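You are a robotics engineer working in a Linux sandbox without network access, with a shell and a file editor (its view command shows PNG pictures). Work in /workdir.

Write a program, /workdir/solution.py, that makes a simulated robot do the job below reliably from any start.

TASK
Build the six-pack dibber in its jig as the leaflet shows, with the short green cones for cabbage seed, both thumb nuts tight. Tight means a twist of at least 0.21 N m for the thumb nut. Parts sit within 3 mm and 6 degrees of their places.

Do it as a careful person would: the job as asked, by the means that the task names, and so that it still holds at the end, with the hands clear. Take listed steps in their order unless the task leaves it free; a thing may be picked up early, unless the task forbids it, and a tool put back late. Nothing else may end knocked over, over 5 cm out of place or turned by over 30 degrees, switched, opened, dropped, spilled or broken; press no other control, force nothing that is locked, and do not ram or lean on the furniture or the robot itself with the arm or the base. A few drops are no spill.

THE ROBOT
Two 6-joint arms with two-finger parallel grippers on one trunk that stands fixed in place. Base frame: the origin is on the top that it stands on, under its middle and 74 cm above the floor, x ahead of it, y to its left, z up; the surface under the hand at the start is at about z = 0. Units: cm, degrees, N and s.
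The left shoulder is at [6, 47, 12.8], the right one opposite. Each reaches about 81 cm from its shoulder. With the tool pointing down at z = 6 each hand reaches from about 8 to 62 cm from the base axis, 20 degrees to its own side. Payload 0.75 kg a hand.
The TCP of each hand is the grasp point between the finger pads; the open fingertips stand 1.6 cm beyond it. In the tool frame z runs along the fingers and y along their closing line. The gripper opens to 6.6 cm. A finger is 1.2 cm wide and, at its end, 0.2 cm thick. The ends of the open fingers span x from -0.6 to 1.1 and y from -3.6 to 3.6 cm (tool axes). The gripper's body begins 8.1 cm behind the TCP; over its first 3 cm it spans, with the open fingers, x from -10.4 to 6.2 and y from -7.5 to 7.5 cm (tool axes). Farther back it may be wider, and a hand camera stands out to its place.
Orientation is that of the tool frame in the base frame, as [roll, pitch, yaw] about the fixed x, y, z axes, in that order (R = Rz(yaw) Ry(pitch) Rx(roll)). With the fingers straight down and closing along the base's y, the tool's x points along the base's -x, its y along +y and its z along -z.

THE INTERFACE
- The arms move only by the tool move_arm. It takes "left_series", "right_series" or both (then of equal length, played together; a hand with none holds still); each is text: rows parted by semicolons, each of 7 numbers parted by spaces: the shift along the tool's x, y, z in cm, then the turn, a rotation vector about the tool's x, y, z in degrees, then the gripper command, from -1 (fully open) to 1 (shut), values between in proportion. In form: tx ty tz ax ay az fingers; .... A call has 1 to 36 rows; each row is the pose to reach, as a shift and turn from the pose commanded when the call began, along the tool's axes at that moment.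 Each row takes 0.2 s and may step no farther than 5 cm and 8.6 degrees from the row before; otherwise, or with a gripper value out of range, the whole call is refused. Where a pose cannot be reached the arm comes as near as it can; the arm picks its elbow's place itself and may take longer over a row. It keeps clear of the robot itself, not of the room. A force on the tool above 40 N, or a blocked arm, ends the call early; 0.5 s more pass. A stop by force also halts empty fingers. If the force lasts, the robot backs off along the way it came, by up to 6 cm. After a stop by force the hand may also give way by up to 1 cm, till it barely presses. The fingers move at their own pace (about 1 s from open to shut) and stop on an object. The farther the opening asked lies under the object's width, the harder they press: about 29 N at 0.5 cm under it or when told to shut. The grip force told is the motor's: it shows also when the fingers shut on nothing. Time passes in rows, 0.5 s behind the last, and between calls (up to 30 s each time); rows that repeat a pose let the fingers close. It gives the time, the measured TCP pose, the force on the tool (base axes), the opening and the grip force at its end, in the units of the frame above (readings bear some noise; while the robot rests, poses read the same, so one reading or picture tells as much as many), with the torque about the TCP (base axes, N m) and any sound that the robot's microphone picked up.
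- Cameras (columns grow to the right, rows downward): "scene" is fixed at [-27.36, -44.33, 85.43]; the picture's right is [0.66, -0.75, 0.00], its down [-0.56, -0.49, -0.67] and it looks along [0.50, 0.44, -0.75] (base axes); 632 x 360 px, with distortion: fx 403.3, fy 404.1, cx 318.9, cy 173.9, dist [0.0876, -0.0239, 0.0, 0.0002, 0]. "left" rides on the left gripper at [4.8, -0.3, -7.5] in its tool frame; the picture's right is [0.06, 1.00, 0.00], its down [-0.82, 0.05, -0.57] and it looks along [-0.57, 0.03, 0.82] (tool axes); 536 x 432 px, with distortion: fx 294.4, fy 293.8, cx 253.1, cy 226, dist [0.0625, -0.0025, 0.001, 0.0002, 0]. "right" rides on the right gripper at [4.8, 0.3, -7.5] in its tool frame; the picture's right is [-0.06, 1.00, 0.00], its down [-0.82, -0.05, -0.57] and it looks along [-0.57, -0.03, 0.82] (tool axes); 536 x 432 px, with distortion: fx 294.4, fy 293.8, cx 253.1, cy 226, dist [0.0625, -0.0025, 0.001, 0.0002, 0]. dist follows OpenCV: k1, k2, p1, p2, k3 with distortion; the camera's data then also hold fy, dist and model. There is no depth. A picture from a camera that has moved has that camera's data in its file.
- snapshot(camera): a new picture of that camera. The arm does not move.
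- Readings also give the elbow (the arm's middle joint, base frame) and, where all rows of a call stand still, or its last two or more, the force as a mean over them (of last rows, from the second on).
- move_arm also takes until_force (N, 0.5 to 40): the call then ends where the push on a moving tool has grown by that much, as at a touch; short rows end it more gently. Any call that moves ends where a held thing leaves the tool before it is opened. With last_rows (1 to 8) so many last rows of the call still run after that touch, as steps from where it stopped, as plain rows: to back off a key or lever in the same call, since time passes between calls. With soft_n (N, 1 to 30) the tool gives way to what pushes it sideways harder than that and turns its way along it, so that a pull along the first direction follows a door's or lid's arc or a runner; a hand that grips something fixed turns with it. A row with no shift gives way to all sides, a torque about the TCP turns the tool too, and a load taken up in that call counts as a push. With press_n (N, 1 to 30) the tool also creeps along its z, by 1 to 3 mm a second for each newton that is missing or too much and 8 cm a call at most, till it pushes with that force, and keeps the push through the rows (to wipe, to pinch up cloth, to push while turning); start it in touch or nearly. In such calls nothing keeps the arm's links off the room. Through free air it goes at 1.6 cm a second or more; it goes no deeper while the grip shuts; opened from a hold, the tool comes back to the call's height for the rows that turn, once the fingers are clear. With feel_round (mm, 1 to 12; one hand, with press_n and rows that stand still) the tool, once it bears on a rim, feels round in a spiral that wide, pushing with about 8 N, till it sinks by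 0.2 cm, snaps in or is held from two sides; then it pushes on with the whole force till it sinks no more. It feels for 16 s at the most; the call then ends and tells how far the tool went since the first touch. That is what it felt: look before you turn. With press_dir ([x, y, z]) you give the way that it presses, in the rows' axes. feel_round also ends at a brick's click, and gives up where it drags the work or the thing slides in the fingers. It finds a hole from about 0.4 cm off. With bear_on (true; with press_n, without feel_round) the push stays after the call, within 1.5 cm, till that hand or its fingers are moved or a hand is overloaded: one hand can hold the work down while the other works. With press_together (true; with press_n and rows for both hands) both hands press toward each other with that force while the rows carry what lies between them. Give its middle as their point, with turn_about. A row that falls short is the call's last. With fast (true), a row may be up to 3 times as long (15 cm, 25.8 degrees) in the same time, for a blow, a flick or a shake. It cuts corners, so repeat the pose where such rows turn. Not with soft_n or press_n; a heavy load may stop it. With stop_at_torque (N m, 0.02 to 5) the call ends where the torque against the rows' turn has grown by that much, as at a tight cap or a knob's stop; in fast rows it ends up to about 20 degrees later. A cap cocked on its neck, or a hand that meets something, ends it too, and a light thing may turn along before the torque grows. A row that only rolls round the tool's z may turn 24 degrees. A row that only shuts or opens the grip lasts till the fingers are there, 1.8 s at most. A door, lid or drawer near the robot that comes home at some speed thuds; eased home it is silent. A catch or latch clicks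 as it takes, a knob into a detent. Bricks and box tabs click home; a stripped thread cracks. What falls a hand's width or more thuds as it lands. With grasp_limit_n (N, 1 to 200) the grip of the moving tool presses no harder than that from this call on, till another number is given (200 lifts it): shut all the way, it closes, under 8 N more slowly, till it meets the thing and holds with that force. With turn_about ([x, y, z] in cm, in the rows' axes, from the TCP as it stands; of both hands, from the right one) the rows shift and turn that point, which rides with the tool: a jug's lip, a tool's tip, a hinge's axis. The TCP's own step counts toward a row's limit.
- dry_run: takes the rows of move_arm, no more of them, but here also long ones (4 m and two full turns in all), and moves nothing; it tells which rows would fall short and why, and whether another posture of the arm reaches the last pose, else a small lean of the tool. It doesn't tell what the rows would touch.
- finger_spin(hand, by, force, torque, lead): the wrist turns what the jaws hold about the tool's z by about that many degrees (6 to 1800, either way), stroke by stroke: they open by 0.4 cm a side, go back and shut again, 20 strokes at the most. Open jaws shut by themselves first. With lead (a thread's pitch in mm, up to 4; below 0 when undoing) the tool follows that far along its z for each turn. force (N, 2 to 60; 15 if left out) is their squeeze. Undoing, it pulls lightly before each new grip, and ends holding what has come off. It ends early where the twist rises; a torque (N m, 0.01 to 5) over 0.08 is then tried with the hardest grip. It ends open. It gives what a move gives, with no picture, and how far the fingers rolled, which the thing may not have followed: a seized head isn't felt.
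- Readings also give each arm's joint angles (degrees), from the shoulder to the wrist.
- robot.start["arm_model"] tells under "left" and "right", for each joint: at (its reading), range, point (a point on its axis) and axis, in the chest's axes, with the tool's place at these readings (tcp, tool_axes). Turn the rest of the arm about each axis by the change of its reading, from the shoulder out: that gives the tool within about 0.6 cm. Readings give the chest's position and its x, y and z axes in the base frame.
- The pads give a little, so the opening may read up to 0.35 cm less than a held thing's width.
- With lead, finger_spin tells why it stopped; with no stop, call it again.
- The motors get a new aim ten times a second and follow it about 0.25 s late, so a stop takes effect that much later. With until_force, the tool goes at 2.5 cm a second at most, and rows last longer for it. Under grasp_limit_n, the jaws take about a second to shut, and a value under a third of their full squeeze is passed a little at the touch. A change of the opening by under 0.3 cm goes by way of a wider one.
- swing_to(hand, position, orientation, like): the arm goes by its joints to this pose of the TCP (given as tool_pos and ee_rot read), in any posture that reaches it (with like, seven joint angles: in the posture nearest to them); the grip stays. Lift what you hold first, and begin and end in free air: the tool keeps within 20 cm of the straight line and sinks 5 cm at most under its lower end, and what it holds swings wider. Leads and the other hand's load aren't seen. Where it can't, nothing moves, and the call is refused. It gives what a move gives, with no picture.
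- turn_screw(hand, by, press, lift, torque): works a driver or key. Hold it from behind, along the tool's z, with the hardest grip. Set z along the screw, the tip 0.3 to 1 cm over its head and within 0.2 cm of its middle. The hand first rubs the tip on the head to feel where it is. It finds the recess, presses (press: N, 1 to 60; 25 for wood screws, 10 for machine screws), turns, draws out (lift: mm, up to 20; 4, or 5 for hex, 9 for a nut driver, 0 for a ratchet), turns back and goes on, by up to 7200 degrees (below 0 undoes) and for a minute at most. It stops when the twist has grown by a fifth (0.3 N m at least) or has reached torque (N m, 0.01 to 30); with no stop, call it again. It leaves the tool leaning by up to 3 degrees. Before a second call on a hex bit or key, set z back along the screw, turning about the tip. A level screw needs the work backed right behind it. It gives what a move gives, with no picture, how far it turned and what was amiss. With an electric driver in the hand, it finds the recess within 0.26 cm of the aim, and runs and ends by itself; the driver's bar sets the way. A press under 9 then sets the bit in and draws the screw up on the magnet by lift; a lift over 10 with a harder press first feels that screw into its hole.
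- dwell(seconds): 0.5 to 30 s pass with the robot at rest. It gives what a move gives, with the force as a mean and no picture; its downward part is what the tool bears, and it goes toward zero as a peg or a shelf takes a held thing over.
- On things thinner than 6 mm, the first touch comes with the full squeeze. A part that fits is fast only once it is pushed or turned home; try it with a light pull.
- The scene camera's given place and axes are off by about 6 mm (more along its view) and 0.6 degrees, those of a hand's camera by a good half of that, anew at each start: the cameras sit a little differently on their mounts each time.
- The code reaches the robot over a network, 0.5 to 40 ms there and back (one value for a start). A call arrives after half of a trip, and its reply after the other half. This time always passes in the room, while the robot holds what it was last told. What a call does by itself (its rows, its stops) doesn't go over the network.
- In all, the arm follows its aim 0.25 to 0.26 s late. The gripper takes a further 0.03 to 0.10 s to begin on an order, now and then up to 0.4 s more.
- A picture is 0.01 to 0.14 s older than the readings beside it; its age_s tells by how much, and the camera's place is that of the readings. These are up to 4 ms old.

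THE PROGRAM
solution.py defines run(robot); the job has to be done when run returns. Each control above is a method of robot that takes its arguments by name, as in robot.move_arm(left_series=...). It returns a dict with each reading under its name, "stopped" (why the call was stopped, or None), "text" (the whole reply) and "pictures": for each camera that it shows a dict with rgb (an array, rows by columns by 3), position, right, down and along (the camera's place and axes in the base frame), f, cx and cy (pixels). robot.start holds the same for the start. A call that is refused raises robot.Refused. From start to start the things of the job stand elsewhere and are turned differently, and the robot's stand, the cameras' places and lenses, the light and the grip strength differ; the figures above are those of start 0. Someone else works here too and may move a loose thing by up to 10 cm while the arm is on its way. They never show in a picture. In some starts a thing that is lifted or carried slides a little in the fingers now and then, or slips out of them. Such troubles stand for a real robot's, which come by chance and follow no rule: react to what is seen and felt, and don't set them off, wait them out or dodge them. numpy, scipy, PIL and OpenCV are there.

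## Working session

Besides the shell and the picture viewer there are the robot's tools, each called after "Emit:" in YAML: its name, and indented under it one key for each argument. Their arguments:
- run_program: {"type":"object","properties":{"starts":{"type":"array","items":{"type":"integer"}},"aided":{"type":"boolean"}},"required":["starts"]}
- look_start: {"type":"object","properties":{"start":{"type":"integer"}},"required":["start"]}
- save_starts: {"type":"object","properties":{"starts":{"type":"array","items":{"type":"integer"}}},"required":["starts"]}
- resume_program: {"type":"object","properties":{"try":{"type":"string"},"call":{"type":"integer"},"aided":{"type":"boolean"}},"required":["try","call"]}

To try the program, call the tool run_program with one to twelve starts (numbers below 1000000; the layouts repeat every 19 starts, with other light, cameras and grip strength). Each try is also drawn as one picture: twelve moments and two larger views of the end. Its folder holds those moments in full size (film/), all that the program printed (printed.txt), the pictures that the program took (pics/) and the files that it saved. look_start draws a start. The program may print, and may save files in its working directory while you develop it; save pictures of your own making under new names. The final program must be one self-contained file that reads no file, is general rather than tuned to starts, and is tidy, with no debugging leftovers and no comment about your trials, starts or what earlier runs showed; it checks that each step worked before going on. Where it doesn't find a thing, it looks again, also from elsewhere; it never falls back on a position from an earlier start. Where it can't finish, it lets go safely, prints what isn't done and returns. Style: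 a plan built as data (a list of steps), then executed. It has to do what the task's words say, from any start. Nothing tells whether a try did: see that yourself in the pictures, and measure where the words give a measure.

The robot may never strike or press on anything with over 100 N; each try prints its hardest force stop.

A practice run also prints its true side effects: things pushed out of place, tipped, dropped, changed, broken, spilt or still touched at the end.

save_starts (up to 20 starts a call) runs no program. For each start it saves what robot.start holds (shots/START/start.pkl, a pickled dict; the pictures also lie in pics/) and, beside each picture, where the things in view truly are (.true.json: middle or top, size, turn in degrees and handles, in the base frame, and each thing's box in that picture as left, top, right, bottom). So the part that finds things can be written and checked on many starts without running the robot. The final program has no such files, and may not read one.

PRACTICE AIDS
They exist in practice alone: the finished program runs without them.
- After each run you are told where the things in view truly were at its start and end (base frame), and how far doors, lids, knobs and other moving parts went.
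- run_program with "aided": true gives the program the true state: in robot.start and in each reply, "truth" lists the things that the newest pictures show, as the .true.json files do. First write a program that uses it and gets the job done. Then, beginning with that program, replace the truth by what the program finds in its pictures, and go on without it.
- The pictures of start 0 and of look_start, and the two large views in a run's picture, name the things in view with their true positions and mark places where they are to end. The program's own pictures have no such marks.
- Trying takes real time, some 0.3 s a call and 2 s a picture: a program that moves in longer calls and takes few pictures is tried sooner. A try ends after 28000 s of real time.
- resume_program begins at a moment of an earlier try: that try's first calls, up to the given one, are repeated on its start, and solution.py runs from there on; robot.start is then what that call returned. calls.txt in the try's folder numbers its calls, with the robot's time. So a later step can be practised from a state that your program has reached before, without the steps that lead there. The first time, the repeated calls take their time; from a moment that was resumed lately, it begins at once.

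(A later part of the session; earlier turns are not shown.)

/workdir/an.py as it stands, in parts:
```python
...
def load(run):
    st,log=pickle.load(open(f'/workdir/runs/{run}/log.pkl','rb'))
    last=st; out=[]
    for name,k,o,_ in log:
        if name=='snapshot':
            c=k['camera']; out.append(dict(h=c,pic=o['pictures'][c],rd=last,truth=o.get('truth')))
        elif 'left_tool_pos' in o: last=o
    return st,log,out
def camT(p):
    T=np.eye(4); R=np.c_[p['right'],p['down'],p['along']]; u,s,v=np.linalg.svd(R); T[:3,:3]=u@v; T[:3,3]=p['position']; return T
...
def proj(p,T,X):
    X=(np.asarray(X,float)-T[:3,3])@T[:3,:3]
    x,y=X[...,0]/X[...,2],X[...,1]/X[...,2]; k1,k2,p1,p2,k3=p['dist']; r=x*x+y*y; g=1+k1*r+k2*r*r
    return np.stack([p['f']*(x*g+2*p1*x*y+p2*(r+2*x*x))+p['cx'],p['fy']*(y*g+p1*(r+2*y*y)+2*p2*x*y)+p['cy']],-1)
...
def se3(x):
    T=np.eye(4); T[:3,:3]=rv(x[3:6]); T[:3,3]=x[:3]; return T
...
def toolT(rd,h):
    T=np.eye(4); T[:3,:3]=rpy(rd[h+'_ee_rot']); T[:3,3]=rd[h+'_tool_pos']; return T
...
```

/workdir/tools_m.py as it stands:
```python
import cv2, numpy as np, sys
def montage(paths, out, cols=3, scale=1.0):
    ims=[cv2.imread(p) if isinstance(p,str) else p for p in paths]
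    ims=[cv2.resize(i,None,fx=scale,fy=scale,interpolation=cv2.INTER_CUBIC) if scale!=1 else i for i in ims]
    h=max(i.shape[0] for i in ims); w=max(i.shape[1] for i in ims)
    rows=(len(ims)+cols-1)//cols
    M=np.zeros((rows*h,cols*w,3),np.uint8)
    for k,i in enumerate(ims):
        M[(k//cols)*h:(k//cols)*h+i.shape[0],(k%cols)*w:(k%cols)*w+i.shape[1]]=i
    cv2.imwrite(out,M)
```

```bash
cd /workdir && mkdir -p src
cat > src/10_geom.py <<'EOF'
"""Builds the six-pack dibber in its jig: six short cones, keeper plate, two spacers, handle, two thumb nuts.

The hands survey the bench and calibrate themselves on the dibber plate. Then the steps of PLAN are carried out:
each part is measured in the hand camera, gripped, measured again in the grip, fitted and checked.
Units: cm, degrees, N. Poses are 4 x 4 matrices in the base frame; a part's origin is the middle of its underside.
"""
from collections import namedtuple

import cv2
import numpy as np
from scipy.ndimage import gaussian_filter1d, map_coordinates
from scipy.optimize import least_squares
from scipy.spatial.transform import Rotation

# ---------------------------------------------------------------- geometry

UP = np.array([0.0, 0.0, 1.0])


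def turn(axis, degrees):
    """Rotation matrices about the x (0), y (1) or z (2) axis."""
    angle = np.radians(degrees)
    j, k = (axis + 1) % 3, (axis + 2) % 3
    rot = np.zeros(np.shape(angle) + (3, 3))
    rot[..., axis, axis] = 1
    rot[..., j, j] = rot[..., k, k] = np.cos(angle)
    rot[..., k, j], rot[..., j, k] = np.sin(angle), -np.sin(angle)
    return rot


def frame(position=(0, 0, 0), rot=np.eye(3)):
    position = np.asarray(position, float)
    pose = np.zeros(np.broadcast_shapes(position.shape[:-1], rot.shape[:-2]) + (4, 4))
    pose[..., :3, :3], pose[..., :3, 3], pose[..., 3, 3] = rot, position, 1
    return pose


def inverse(pose):
    return np.linalg.inv(pose)


def apply(pose, points):
    return np.asarray(points, float) @ np.swapaxes(pose[..., :3, :3], -1, -2) + (
        pose[:3, 3] if pose.ndim == 2 else pose[..., None, :3, 3])


def from_row(row):
    """The pose of a shift and a rotation vector."""
    return frame(row[..., :3], Rotation.from_rotvec(row[..., 3:6], degrees=True).as_matrix())


def to_row(pose):
    return np.concatenate([pose[..., :3, 3], Rotation.from_matrix(pose[..., :3, :3]).as_rotvec(degrees=True)], -1)


def shifted(pose, shift):
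    return frame(shift) @ pose


def length(vectors):
    return np.linalg.norm(vectors, axis=-1)


def unit(vectors):
    return vectors / np.maximum(length(vectors), 1e-9)[..., None]


def angle_between(a, b):
    return np.degrees(np.arccos(np.clip(np.sum(unit(a) * unit(b), -1), -1, 1)))


def lean(pose):
    return angle_between(pose[..., :3, 2], UP)


def heading(vector):
    return np.degrees(np.arctan2(vector[..., 1], vector[..., 0]))


def ring(radius, z, centre=(0, 0), count=32):
    angle = np.linspace(0, 2 * np.pi, count, endpoint=False)
    return np.c_[centre[0] + radius * np.cos(angle), centre[1] + radius * np.sin(angle), np.full(count, z)]


def corners(half_x, half_y, *heights):
    return np.array([[x, y, z] for x in (-half_x, half_x) for y in (-half_y, half_y) for z in heights], float)


class Solid:
    """A box standing on the origin of its pose, with its upright edges rounded (so also a cylinder)."""

    def __init__(self, pose, half_x, half_y, height, rounding=0.0):
        self.into = inverse(pose @ frame((0, 0, height / 2)))
        self.half = np.array([half_x, half_y, height / 2])
        self.rounding = rounding

    def distance(self, points):
        d = np.abs(apply(self.into, points)) - self.half
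        x, y = d[..., 0] + self.rounding, d[..., 1] + self.rounding
        flat = np.hypot(np.maximum(x, 0), np.maximum(y, 0)) + np.minimum(np.maximum(x, y), 0) - self.rounding
        return np.hypot(np.maximum(flat, 0), np.maximum(d[..., 2], 0)) + np.minimum(np.maximum(flat, d[..., 2]), 0)

    def hides(self, eye, points, margin=0.0):
        """Whether the solid stands between the eye and each point."""
        start = apply(self.into, eye)
        ray = apply(self.into, points) - start + 1e-9
        a, b = (-self.half - margin - start) / ray, (self.half + margin - start) / ray
        enter, leave = np.minimum(a, b).max(-1), np.maximum(a, b).min(-1)
        return (enter < leave) & (leave > 0) & (enter < 1)


def cylinder(pose, radius, height):
    return Solid(pose, radius, radius, height, radius)


# ---------------------------------------------------------------- the arms

UPPER_ARM, FOREARM, HAND, ELBOW_STRAIGHT = 30.594, 30.0, 19.98, 11.31
TOOL_AXES = np.array([[0.0, 0, 1], [0, 1, 0], [-1, 0, 0]])
POINTING_DOWN = np.diag([-1.0, 1, -1])
JOINT_LOW = np.array([-168, -95, 29, -120, 15, -168])
JOINT_HIGH = np.array([168, 64, 168, 120, 121, 168])
FINGER_OPEN, FINGERTIP = 6.6, 1.6


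def shoulder(side):
    """side is 1 for the right arm and -1 for the left."""
    return np.array([6.0, -47.0 * side, 12.8])


def linkage(side, joints):
    """The elbow, the wrist, the axes of the forearm's roll and of the wrist's pitch, and the tool's pose."""
    q = np.moveaxis(np.asarray(joints, float), -1, 0)
    swing = turn(2, side * q[0])
    elbow = shoulder(side) + UPPER_ARM * (swing @ turn(1, q[1] + ELBOW_STRAIGHT - 90))[..., 0]
    forearm = swing @ turn(1, q[1] + q[2] - 90) @ turn(0, side * q[3])
    wrist = elbow + FOREARM * forearm[..., 0]
    rot = forearm @ turn(1, q[4]) @ turn(0, side * q[5]) @ TOOL_AXES
    return elbow, wrist, side * forearm[..., 0], frame(wrist + HAND * rot[..., 2], rot)


def tool_pose(side, joints):
    return linkage(side, joints)[-1]


def joint_angles(side, pose):
    """Elbow up and wrist bent down; out of reach the elbow comes out straight."""
    wrist = pose[..., :3, 3] - HAND * pose[..., :3, 2] - shoulder(side)
    reach, swing = length(wrist), heading(wrist)
    bend = np.arccos(np.clip((reach ** 2 - UPPER_ARM ** 2 - FOREARM ** 2) / (2 * UPPER_ARM * FOREARM), -1, 1))
    rise = np.arcsin(wrist[..., 2] / reach) + np.arctan2(FOREARM * np.sin(bend), UPPER_ARM + FOREARM * np.cos(bend))
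    lift, elbow = 90 - ELBOW_STRAIGHT - np.degrees(rise), np.degrees(bend) + ELBOW_STRAIGHT
    m = np.swapaxes(turn(2, swing) @ turn(1, lift + elbow - 90), -1, -2) @ pose[..., :3, :3] @ TOOL_AXES.T
    return np.stack([side * swing, lift, elbow, side * np.degrees(np.arctan2(m[..., 1, 0], -m[..., 2, 0])),
                     np.degrees(np.arccos(np.clip(m[..., 0, 0], -1, 1))),
                     side * np.degrees(np.arctan2(m[..., 0, 1], m[..., 0, 2]))], -1)


def within_limits(joints):
    return ((joints > JOINT_LOW) & (joints < JOINT_HIGH)).all(-1)


def sag(side, joints):
    """By how much each joint's aim has to lead for the weight that it bears."""
    elbow, wrist, roll_axis, tool = linkage(side, joints)
    tcp, outward = tool[:3, 3], unit((wrist - shoulder(side)) * (1, 1, 0))
    out = [(point - shoulder(side)) @ outward / 100 for point in (elbow, wrist, tcp)]
    roll = np.cross(tcp - wrist, -UP) @ roll_axis / 100
    return np.array([0, -2.02 * out[0] - 0.25 * out[1] - 1.21 * out[2],
                     0.95 * (out[1] - out[0]) - 2.38 * (out[2] - out[0]), -2.5 * roll, 0, 0])


EOF
cat > fing.py <<'EOF'
from an import *
from tools_m import montage
st,log,V=load('004_start13')
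V=[v for v in V if v['h']=='left']
ims=[]
for v in (V[0],V[3]):
    p=v['pic']; T=np.linalg.inv(toolT(v['rd'],'left'))@camT(p)@se3([.23,-.2,.1,.06,.21,.1]); w=v['rd']['left_width']
    im=cv2.resize((255*(p['rgb'][...,::-1]/255.)**.5).astype(np.uint8),None,fx=2,fy=2,interpolation=cv2.INTER_CUBIC)
    for s in(-1,1):
        I=np.array([[.85,0,1.6],[-.25,0,1.6],[-2.5,.4,-5.2],[2.7,.4,-5.2]]); O=np.array([[.85,.2,1.6],[1.6,1.6,-1.2],[2.7,2.7,-5.2]])
        for L in(I,O):
            u=proj(p,T,(L+[0,w/2,0])*[1,s,1]); cv2.polylines(im,[((u*2+.5)*16).astype(np.int32)],0,(0,0,255),1,cv2.LINE_AA,4)
    ims.append(im[200:])
montage(ims,'v/a.png',2,.9)
EOF
python3 fing.py
```

```text
(no output)
```

View /workdir/v/a.png

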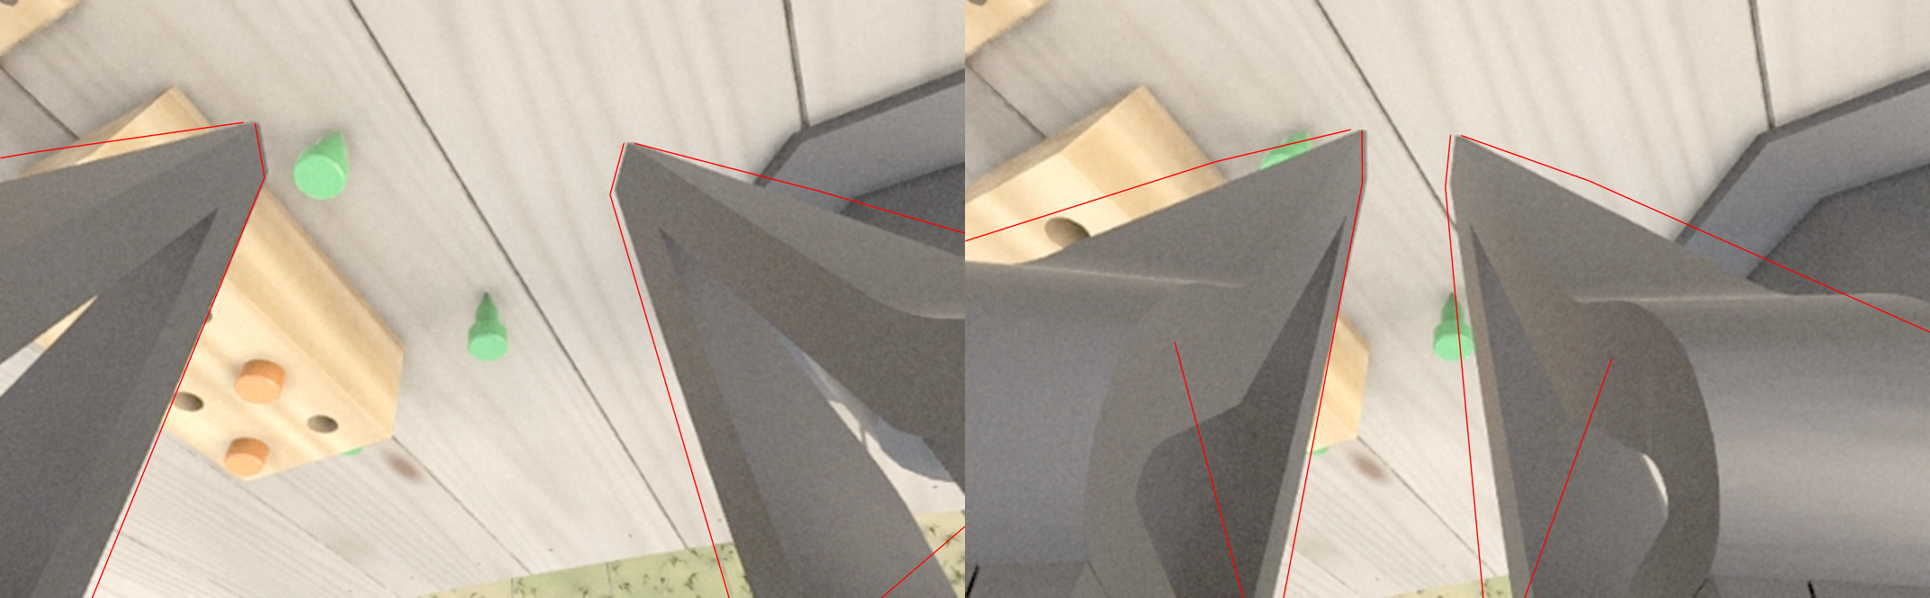

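```bash
cd /workdir && ls -la && cat src/10_geom.py
```

```text
total 61388
drwxr-xr-x  8 agent agent     4096 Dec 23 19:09 .
drwxr-xr-x 22 root  root      4096 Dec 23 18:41 ..
-rw-r--r--  1 agent agent     3091 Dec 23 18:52 an.py
-rw-r--r--  1 agent agent     1423 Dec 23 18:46 base.py
-rw-r--r--  1 agent agent 62725502 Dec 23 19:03 cal.pkl
-rw-r--r--  1 agent agent     1731 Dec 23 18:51 cal1.py
-rw-r--r--  1 agent agent     1825 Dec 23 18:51 cal2.py
-rw-r--r--  1 agent agent     1970 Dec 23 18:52 cal3.py
-rw-r--r--  1 agent agent      265 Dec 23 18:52 cal4.py
-rw-r--r--  1 agent agent     2820 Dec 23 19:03 cal5.py
-rw-r--r--  1 agent agent     1853 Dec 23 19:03 cal6.py
-rw-r--r--  1 agent agent     1477 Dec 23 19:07 col.py
-rw-r--r--  1 agent agent     1101 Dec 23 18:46 ex1.py
-rw-r--r--  1 agent agent     1042 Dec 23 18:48 ex2.py
-rw-r--r--  1 agent agent     1443 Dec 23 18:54 ex3.py
-rw-r--r--  1 agent agent     2188 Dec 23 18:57 ex4.py
-rw-r--r--  1 agent agent     1093 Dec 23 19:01 ex5.py
-rw-r--r--  1 agent agent      728 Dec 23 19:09 fing.py
-rw-r--r--  1 agent agent     1190 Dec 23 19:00 fr.py
-rw-r--r--  1 agent agent      212 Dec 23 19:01 fr2.py
-rw-r--r--  1 agent agent     1628 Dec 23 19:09 fr3.py
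-rw-r--r--  1 agent agent     1016 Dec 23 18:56 g1.py
-rw-r--r--  1 agent agent     2055 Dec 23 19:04 g2.py
-rw-r--r--  1 agent agent     1592 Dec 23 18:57 kin.py
drwxr-xr-x  2 agent agent     4096 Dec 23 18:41 pics
drwxr-xr-x 11 agent agent     4096 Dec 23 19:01 runs
drwxr-xr-x 21 agent agent     4096 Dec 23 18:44 shots
-rw-r--r--  1 agent agent     4108 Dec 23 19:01 solution.py
drwxr-xr-x  2 agent agent     4096 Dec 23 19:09 src
drwxr-xr-x  3 agent agent     4096 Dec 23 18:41 start0
-rw-r--r--  1 agent agent      527 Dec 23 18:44 tools_m.py
drwxr-xr-x  2 agent agent     4096 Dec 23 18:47 v
"""Builds the six-pack dibber in its jig: six short cones, keeper plate, two spacers, handle, two thumb nuts.

The hands survey the bench and calibrate themselves on the dibber plate. Then the steps of PLAN are carried out:
each part is measured in the hand camera, gripped, measured again in the grip, fitted and checked.
Units: cm, degrees, N. Poses are 4 x 4 matrices in the base frame; a part's origin is the middle of its underside.
"""
from collections import namedtuple

import cv2
import numpy as np
from scipy.ndimage import gaussian_filter1d, map_coordinates
from scipy.optimize import least_squares
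from scipy.spatial.transform import Rotation

# ---------------------------------------------------------------- geometry

UP = np.array([0.0, 0.0, 1.0])


def turn(axis, degrees):
    """Rotation matrices about the x (0), y (1) or z (2) axis."""
    angle = np.radians(degrees)
    j, k = (axis + 1) % 3, (axis + 2) % 3
    rot = np.zeros(np.shape(angle) + (3, 3))
    rot[..., axis, axis] = 1
    rot[..., j, j] = rot[..., k, k] = np.cos(angle)
    rot[..., k, j], rot[..., j, k] = np.sin(angle), -np.sin(angle)
    return rot


def frame(position=(0, 0, 0), rot=np.eye(3)):
    position = np.asarray(position, float)
    pose = np.zeros(np.broadcast_shapes(position.shape[:-1], rot.shape[:-2]) + (4, 4))
    pose[..., :3, :3], pose[..., :3, 3], pose[..., 3, 3] = rot, position, 1
    return pose


def inverse(pose):
    return np.linalg.inv(pose)


def apply(pose, points):
    return np.asarray(points, float) @ np.swapaxes(pose[..., :3, :3], -1, -2) + (
        pose[:3, 3] if pose.ndim == 2 else pose[..., None, :3, 3])


def from_row(row):
    """The pose of a shift and a rotation vector."""
    return frame(row[..., :3], Rotation.from_rotvec(row[..., 3:6], degrees=True).as_matrix())


def to_row(pose):
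    return np.concatenate([pose[..., :3, 3], Rotation.from_matrix(pose[..., :3, :3]).as_rotvec(degrees=True)], -1)


def shifted(pose, shift):
    return frame(shift) @ pose


def length(vectors):
    return np.linalg.norm(vectors, axis=-1)


def unit(vectors):
    return vectors / np.maximum(length(vectors), 1e-9)[..., None]


def angle_between(a, b):
    return np.degrees(np.arccos(np.clip(np.sum(unit(a) * unit(b), -1), -1, 1)))


def lean(pose):
    return angle_between(pose[..., :3, 2], UP)


def heading(vector):
    return np.degrees(np.arctan2(vector[..., 1], vector[..., 0]))


def ring(radius, z, centre=(0, 0), count=32):
    angle = np.linspace(0, 2 * np.pi, count, endpoint=False)
    return np.c_[centre[0] + radius * np.cos(angle), centre[1] + radius * np.sin(angle), np.full(count, z)]


def corners(half_x, half_y, *heights):
    return np.array([[x, y, z] for x in (-half_x, half_x) for y in (-half_y, half_y) for z in heights], float)


class Solid:
    """A box standing on the origin of its pose, with its upright edges rounded (so also a cylinder)."""

    def __init__(self, pose, half_x, half_y, height, rounding=0.0):
        self.into = inverse(pose @ frame((0, 0, height / 2)))
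        self.half = np.array([half_x, half_y, height / 2])
        self.rounding = rounding

    def distance(self, points):
        d = np.abs(apply(self.into, points)) - self.half
        x, y = d[..., 0] + self.rounding, d[..., 1] + self.rounding
        flat = np.hypot(np.maximum(x, 0), np.maximum(y, 0)) + np.minimum(np.maximum(x, y), 0) - self.rounding
        return np.hypot(np.maximum(flat, 0), np.maximum(d[..., 2], 0)) + np.minimum(np.maximum(flat, d[..., 2]), 0)

    def hides(self, eye, points, margin=0.0):
        """Whether the solid stands between the eye and each point."""
        start = apply(self.into, eye)
        ray = apply(self.into, points) - start + 1e-9
        a, b = (-self.half - margin - start) / ray, (self.half + margin - start) / ray
        enter, leave = np.minimum(a, b).max(-1), np.maximum(a, b).min(-1)
        return (enter < leave) & (leave > 0) & (enter < 1)


def cylinder(pose, radius, height):
    return Solid(pose, radius, radius, height, radius)


# ---------------------------------------------------------------- the arms

UPPER_ARM, FOREARM, HAND, ELBOW_STRAIGHT = 30.594, 30.0, 19.98, 11.31
TOOL_AXES = np.array([[0.0, 0, 1], [0, 1, 0], [-1, 0, 0]])
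POINTING_DOWN = np.diag([-1.0, 1, -1])
JOINT_LOW = np.array([-168, -95, 29, -120, 15, -168])
JOINT_HIGH = np.array([168, 64, 168, 120, 121, 168])
FINGER_OPEN, FINGERTIP = 6.6, 1.6


def shoulder(side):
    """side is 1 for the right arm and -1 for the left."""
    return np.array([6.0, -47.0 * side, 12.8])


def linkage(side, joints):
    """The elbow, the wrist, the axes of the forearm's roll and of the wrist's pitch, and the tool's pose."""
    q = np.moveaxis(np.asarray(joints, float), -1, 0)
    swing = turn(2, side * q[0])
    elbow = shoulder(side) + UPPER_ARM * (swing @ turn(1, q[1] + ELBOW_STRAIGHT - 90))[..., 0]
    forearm = swing @ turn(1, q[1] + q[2] - 90) @ turn(0, side * q[3])
    wrist = elbow + FOREARM * forearm[..., 0]
    rot = forearm @ turn(1, q[4]) @ turn(0, side * q[5]) @ TOOL_AXES
    return elbow, wrist, side * forearm[..., 0], frame(wrist + HAND * rot[..., 2], rot)


def tool_pose(side, joints):
    return linkage(side, joints)[-1]


def joint_angles(side, pose):
    """Elbow up and wrist bent down; out of reach the elbow comes out straight."""
    wrist = pose[..., :3, 3] - HAND * pose[..., :3, 2] - shoulder(side)
    reach, swing = length(wrist), heading(wrist)
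    bend = np.arccos(np.clip((reach ** 2 - UPPER_ARM ** 2 - FOREARM ** 2) / (2 * UPPER_ARM * FOREARM), -1, 1))
    rise = np.arcsin(wrist[..., 2] / reach) + np.arctan2(FOREARM * np.sin(bend), UPPER_ARM + FOREARM * np.cos(bend))
    lift, elbow = 90 - ELBOW_STRAIGHT - np.degrees(rise), np.degrees(bend) + ELBOW_STRAIGHT
    m = np.swapaxes(turn(2, swing) @ turn(1, lift + elbow - 90), -1, -2) @ pose[..., :3, :3] @ TOOL_AXES.T
    return np.stack([side * swing, lift, elbow, side * np.degrees(np.arctan2(m[..., 1, 0], -m[..., 2, 0])),
                     np.degrees(np.arccos(np.clip(m[..., 0, 0], -1, 1))),
                     side * np.degrees(np.arctan2(m[..., 0, 1], m[..., 0, 2]))], -1)


def within_limits(joints):
    return ((joints > JOINT_LOW) & (joints < JOINT_HIGH)).all(-1)


def sag(side, joints):
    """By how much each joint's aim has to lead for the weight that it bears."""
    elbow, wrist, roll_axis, tool = linkage(side, joints)
    tcp, outward = tool[:3, 3], unit((wrist - shoulder(side)) * (1, 1, 0))
    out = [(point - shoulder(side)) @ outward / 100 for point in (elbow, wrist, tcp)]
    roll = np.cross(tcp - wrist, -UP) @ roll_axis / 100
    return np.array([0, -2.02 * out[0] - 0.25 * out[1] - 1.21 * out[2],
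                     0.95 * (out[1] - out[0]) - 2.38 * (out[2] - out[0]), -2.5 * roll, 0, 0])
```

```bash
cd /workdir && cat base.py && cat kin.py && cat an.py && cat ex5.py
```

```text
import numpy as np, cv2, pickle, time, os
from scipy.spatial.transform import Rotation as Rot
def rpy(a): return Rot.from_euler('xyz',a,degrees=True).as_matrix()
def rv(v): return Rot.from_rotvec(v,degrees=True).as_matrix()
def lg(R): return Rot.from_matrix(R).as_rotvec(degrees=True)
DOWN=np.diag([-1.,1,-1])
def ori(yaw=0,pitch=0,roll=0): return rv([0,0,yaw])@rv([0,pitch,0])@rv([roll,0,0])@DOWN
class Bot:
    def __init__(s,robot):
        s.r=robot; s.last=robot.start; s.g={'left':-1,'right':-1}; s.log=[]
    def pose(s,h): return np.array(s.last[h+'_tool_pos']),rpy(s.last[h+'_ee_rot'])
    def call(s,name,**k):
        t=time.time(); o=getattr(s.r,name)(**k)
        if 'left_tool_pos' in o: s.last=o
        s.log.append((name,k,o,time.time()-t)); return o
    def rel(s,h,d,w=(0,0,0),step=3,hold=0,**k):
        d=np.array(d,float); w=np.array(w,float)
        n=int(max(1,np.ceil(np.linalg.norm(d)/step),np.ceil(np.linalg.norm(w)/7)))
        rows=[np.r_[d*(i+1)/n,w*(i+1)/n,s.g[h]] for i in range(n)]; rows+=[rows[-1]]*hold
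        return s.call('move_arm',**{h+'_series':';'.join(' '.join('%.3f'%x for x in r) for r in rows)},**k)
    def go(s,h,p,R,n=1,**k):
        for i in range(n):
            p0,R0=s.pose(h); o=s.rel(h,R0.T@(np.array(p)-p0),lg(R0.T@R),**k)
        return o
    def snap(s,c): return s.call('snapshot',camera=c)
    def save(s,f='log.pkl'): pickle.dump((s.r.start,s.log),open(f,'wb'))
UP,FORE,HAND,ZERO2=30.594,30.0,19.98,11.31
CT=np.array([[0,0,1.],[0,1,0],[-1,0,0]])
LIM=np.array([[-175,175],[-104,70],[2,178],[-175,175],[-105,126],[-175,175]],float)
def ax(i,a):
    a=np.radians(a); c,s=np.cos(a),np.sin(a); R=np.zeros(np.shape(a)+(3,3)); j,k=(i+1)%3,(i+2)%3
    R[...,i,i]=1; R[...,j,j]=R[...,k,k]=c; R[...,k,j]=s; R[...,j,k]=-s; return R
def fk(h,q,full=False):
    s=-1 if h=='left' else 1; q=np.asarray(q,float); sh=np.array([6,-47*s,12.8])
    R1=ax(2,s*q[...,0]); el=sh+UP*(R1@ax(1,q[...,1]+ZERO2-90))[...,0]; R3=R1@ax(1,q[...,1]+q[...,2]-90); wr=el+FORE*R3[...,0]
    R4=R3@ax(0,s*q[...,3]); R5=R4@ax(1,q[...,4]); R=R5@ax(0,s*q[...,5])@CT
    T=np.zeros(q.shape[:-1]+(4,4)); T[...,:3,:3]=R; T[...,:3,3]=wr+HAND*R[...,2]; T[...,3,3]=1
    if not full: return T
    return T,np.array([sh,sh,el,wr,wr,wr]),np.array([s*R1[:,2],R1[:,1],R1[:,1],s*R3[:,0],R4[:,1],s*R5[:,0]])
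def ik(h,T):
    s=-1 if h=='left' else 1; sh=np.array([6,-47*s,12.8]); w=T[...,:3,3]-HAND*T[...,:3,2]-sh
    az=np.degrees(np.arctan2(w[...,1],w[...,0])); d=np.linalg.norm(w,axis=-1)
    bend=np.arccos(np.clip((d*d-UP**2-FORE**2)/(2*UP*FORE),-1,1))
    e=np.degrees(np.arcsin(w[...,2]/d)+np.arctan2(FORE*np.sin(bend),UP+FORE*np.cos(bend)))
    q2=90-ZERO2-e; q3=np.degrees(bend)+ZERO2
    M=np.swapaxes(ax(2,az)@ax(1,q2+q3-90),-1,-2)@T[...,:3,:3]@CT.T
    return np.stack([s*az,q2,q3,s*np.degrees(np.arctan2(M[...,1,0],-M[...,2,0])),np.degrees(np.arccos(np.clip(M[...,0,0],-1,1))),s*np.degrees(np.arctan2(M[...,0,1],M[...,0,2]))],-1)
def mk(p,R):
    T=np.eye(4); T[:3,:3]=R; T[:3,3]=p; return T
import numpy as np, cv2, pickle
from scipy.optimize import least_squares
from scipy.ndimage import map_coordinates, gaussian_filter
from base import *
np.set_printoptions(precision=2,suppress=True,linewidth=170)
def load(run):
    st,log=pickle.load(open(f'/workdir/runs/{run}/log.pkl','rb'))
    last=st; out=[]
    for name,k,o,_ in log:
        if name=='snapshot':
            c=k['camera']; out.append(dict(h=c,pic=o['pictures'][c],rd=last,truth=o.get('truth')))
        elif 'left_tool_pos' in o: last=o
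    return st,log,out
def camT(p):
    T=np.eye(4); R=np.c_[p['right'],p['down'],p['along']]; u,s,v=np.linalg.svd(R); T[:3,:3]=u@v; T[:3,3]=p['position']; return T
def K(p): return np.array([[p['f'],0,p['cx']],[0,p['fy'],p['cy']],[0,0,1]])
def proj(p,T,X):
    X=(np.asarray(X,float)-T[:3,3])@T[:3,:3]
    x,y=X[...,0]/X[...,2],X[...,1]/X[...,2]; k1,k2,p1,p2,k3=p['dist']; r=x*x+y*y; g=1+k1*r+k2*r*r
    return np.stack([p['f']*(x*g+2*p1*x*y+p2*(r+2*x*x))+p['cx'],p['fy']*(y*g+p1*(r+2*y*y)+2*p2*x*y)+p['cy']],-1)
def rays(p,T,uv):
    n=cv2.undistortPoints(np.asarray(uv,float).reshape(-1,1,2),K(p),np.asarray(p['dist'],float)).reshape(-1,2)
    return np.c_[n,np.ones(len(n))]@T[:3,:3].T
def onz(p,T,uv,z):
    d=rays(p,T,uv); return T[:3,3]+d*((z-T[2,3])/d[:,2])[:,None]
def se3(x):
    T=np.eye(4); T[:3,:3]=rv(x[3:6]); T[:3,3]=x[:3]; return T
def unse3(T): return np.r_[T[:3,3],lg(T[:3,:3])]
def toolT(rd,h):
    T=np.eye(4); T[:3,:3]=rpy(rd[h+'_ee_rot']); T[:3,3]=rd[h+'_tool_pos']; return T
def edges(g,uv,nrm,w=3,pol=1):
    s=np.arange(-w,w+.01,.25); P=uv[:,None]+s[None,:,None]*nrm[:,None]
    v=map_coordinates(g,[P[...,1],P[...,0]],order=1,mode='nearest'); d=pol*(v[:,4:]-v[:,:-4]); s=s[2:-2]
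    d=gaussian_filter(d,(0,2)); i=d.argmax(1).clip(1,len(s)-2); a,b,c=[d[np.arange(len(d)),i+k] for k in(-1,0,1)]
    o=s[i]+.25*np.clip(.5*(a-c)/np.minimum(a-2*b+c,-1e-6),-1,1)
    return uv+o[:,None]*nrm,b
J6=[0,1,3,4,5,6]
class Kin:
    def __init__(s,st,h):
        m=st['arm_model'][h]; s.at=np.array(m['at'])[J6]; s.pt=np.array(m['point'])[J6]+[0,0,12.8]; s.ax=np.array(m['axis'])[J6]; s.ax/=np.linalg.norm(s.ax,axis=1)[:,None]
        s.T0=np.eye(4); R=np.array(m['tool_axes']).T; u,_,v=np.linalg.svd(R); s.T0[:3,:3]=u@v; s.T0[:3,3]=np.array(m['tcp'])+[0,0,12.8]
    def fk(s,q):
        T=np.eye(4); P=[];A=[]
        for j in range(6):
            P.append(T[:3,:3]@s.pt[j]+T[:3,3]); A.append(T[:3,:3]@s.ax[j])
            E=np.eye(4); E[:3,:3]=rv(s.ax[j]*(q[j]-s.at[j])); E[:3,3]=s.pt[j]-E[:3,:3]@s.pt[j]; T=T@E
        return T@s.T0,np.array(P),np.array(A)
    def exact(s,q,T):
        q=np.array(q,float)
        for i in range(3):
            F,P,A=s.fk(q); J=np.r_[np.cross(A,F[:3,3]-P).T*np.pi/180,A.T]
            q+=np.linalg.solve(J.T@J+1e-6*np.eye(6),J.T@np.r_[T[:3,3]-F[:3,3],lg(T[:3,:3]@F[:3,:3].T)])
        return q
    def grav(s,q):
        F,P,A=s.fk(q); ms=[(1,(P[1]+P[2])/2,.8),(2,(P[2]+P[4])/2,.75),(5,P[4]+(F[:3,3]-P[4])*.45,.8)]
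        return np.array([sum(m*9.81*np.cross(c-P[j],[0,0,-1])@A[j]/100 for k,c,m in ms if k>=j) for j in range(6)])
def run(robot):
    np.set_printoptions(precision=2,suppress=True,linewidth=170)
    b=Bot(robot); h='left'; cmd={}; rec=[]
    def goq(q,n,hold=0,tag='',**k):
        q0=ik(h,cmd[h]); Ts=list(fk(h,q0+(q-q0)*np.linspace(0,1,n+1)[1:,None]))
        D=np.linalg.inv(cmd[h])@np.array(Ts+[Ts[-1]]*hold)
        o=b.call('move_arm',**{h+'_series':';'.join(' '.join('%.4f'%x for x in np.r_[d[:3,3],lg(d[:3,:3]),-1]) for d in D)},**k)
        cmd[h]=Ts[-1]; p,R=b.pose(h); rec.append((tag,q-q0,q-ik(h,mk(p,R)),ik(h,mk(p,R)),o['t']))
    b.call('swing_to',hand=h,position=[30,5,22],orientation=[180,0,180]); cmd[h]=mk([30,5,22],ori()); q=ik(h,cmd[h])
    for i in range(8): goq(q,1,0,'zero')
    for i in range(5): goq(q,5,0,'zero5')
    for n,hold,a in ((1,0,2),(6,0,2),(1,5,2),(16,0,2)):
        for i in range(8):
            goq(q+a*np.array([1,-1,1,1,1,1])*(1-2*(i%2))/2,n,hold,f'n{n}h{hold}')
    goq(q-1,3)
    for i in range(30): goq(q-1+.05*i,1,0,'ramp')
    for i in range(8): goq(q+2*np.array([1,-1,1,1,1,1])*(1-2*(i%2))/2,3,0,'uf',until_force=35)
    pickle.dump(rec,open('rec.pkl','wb'))
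```

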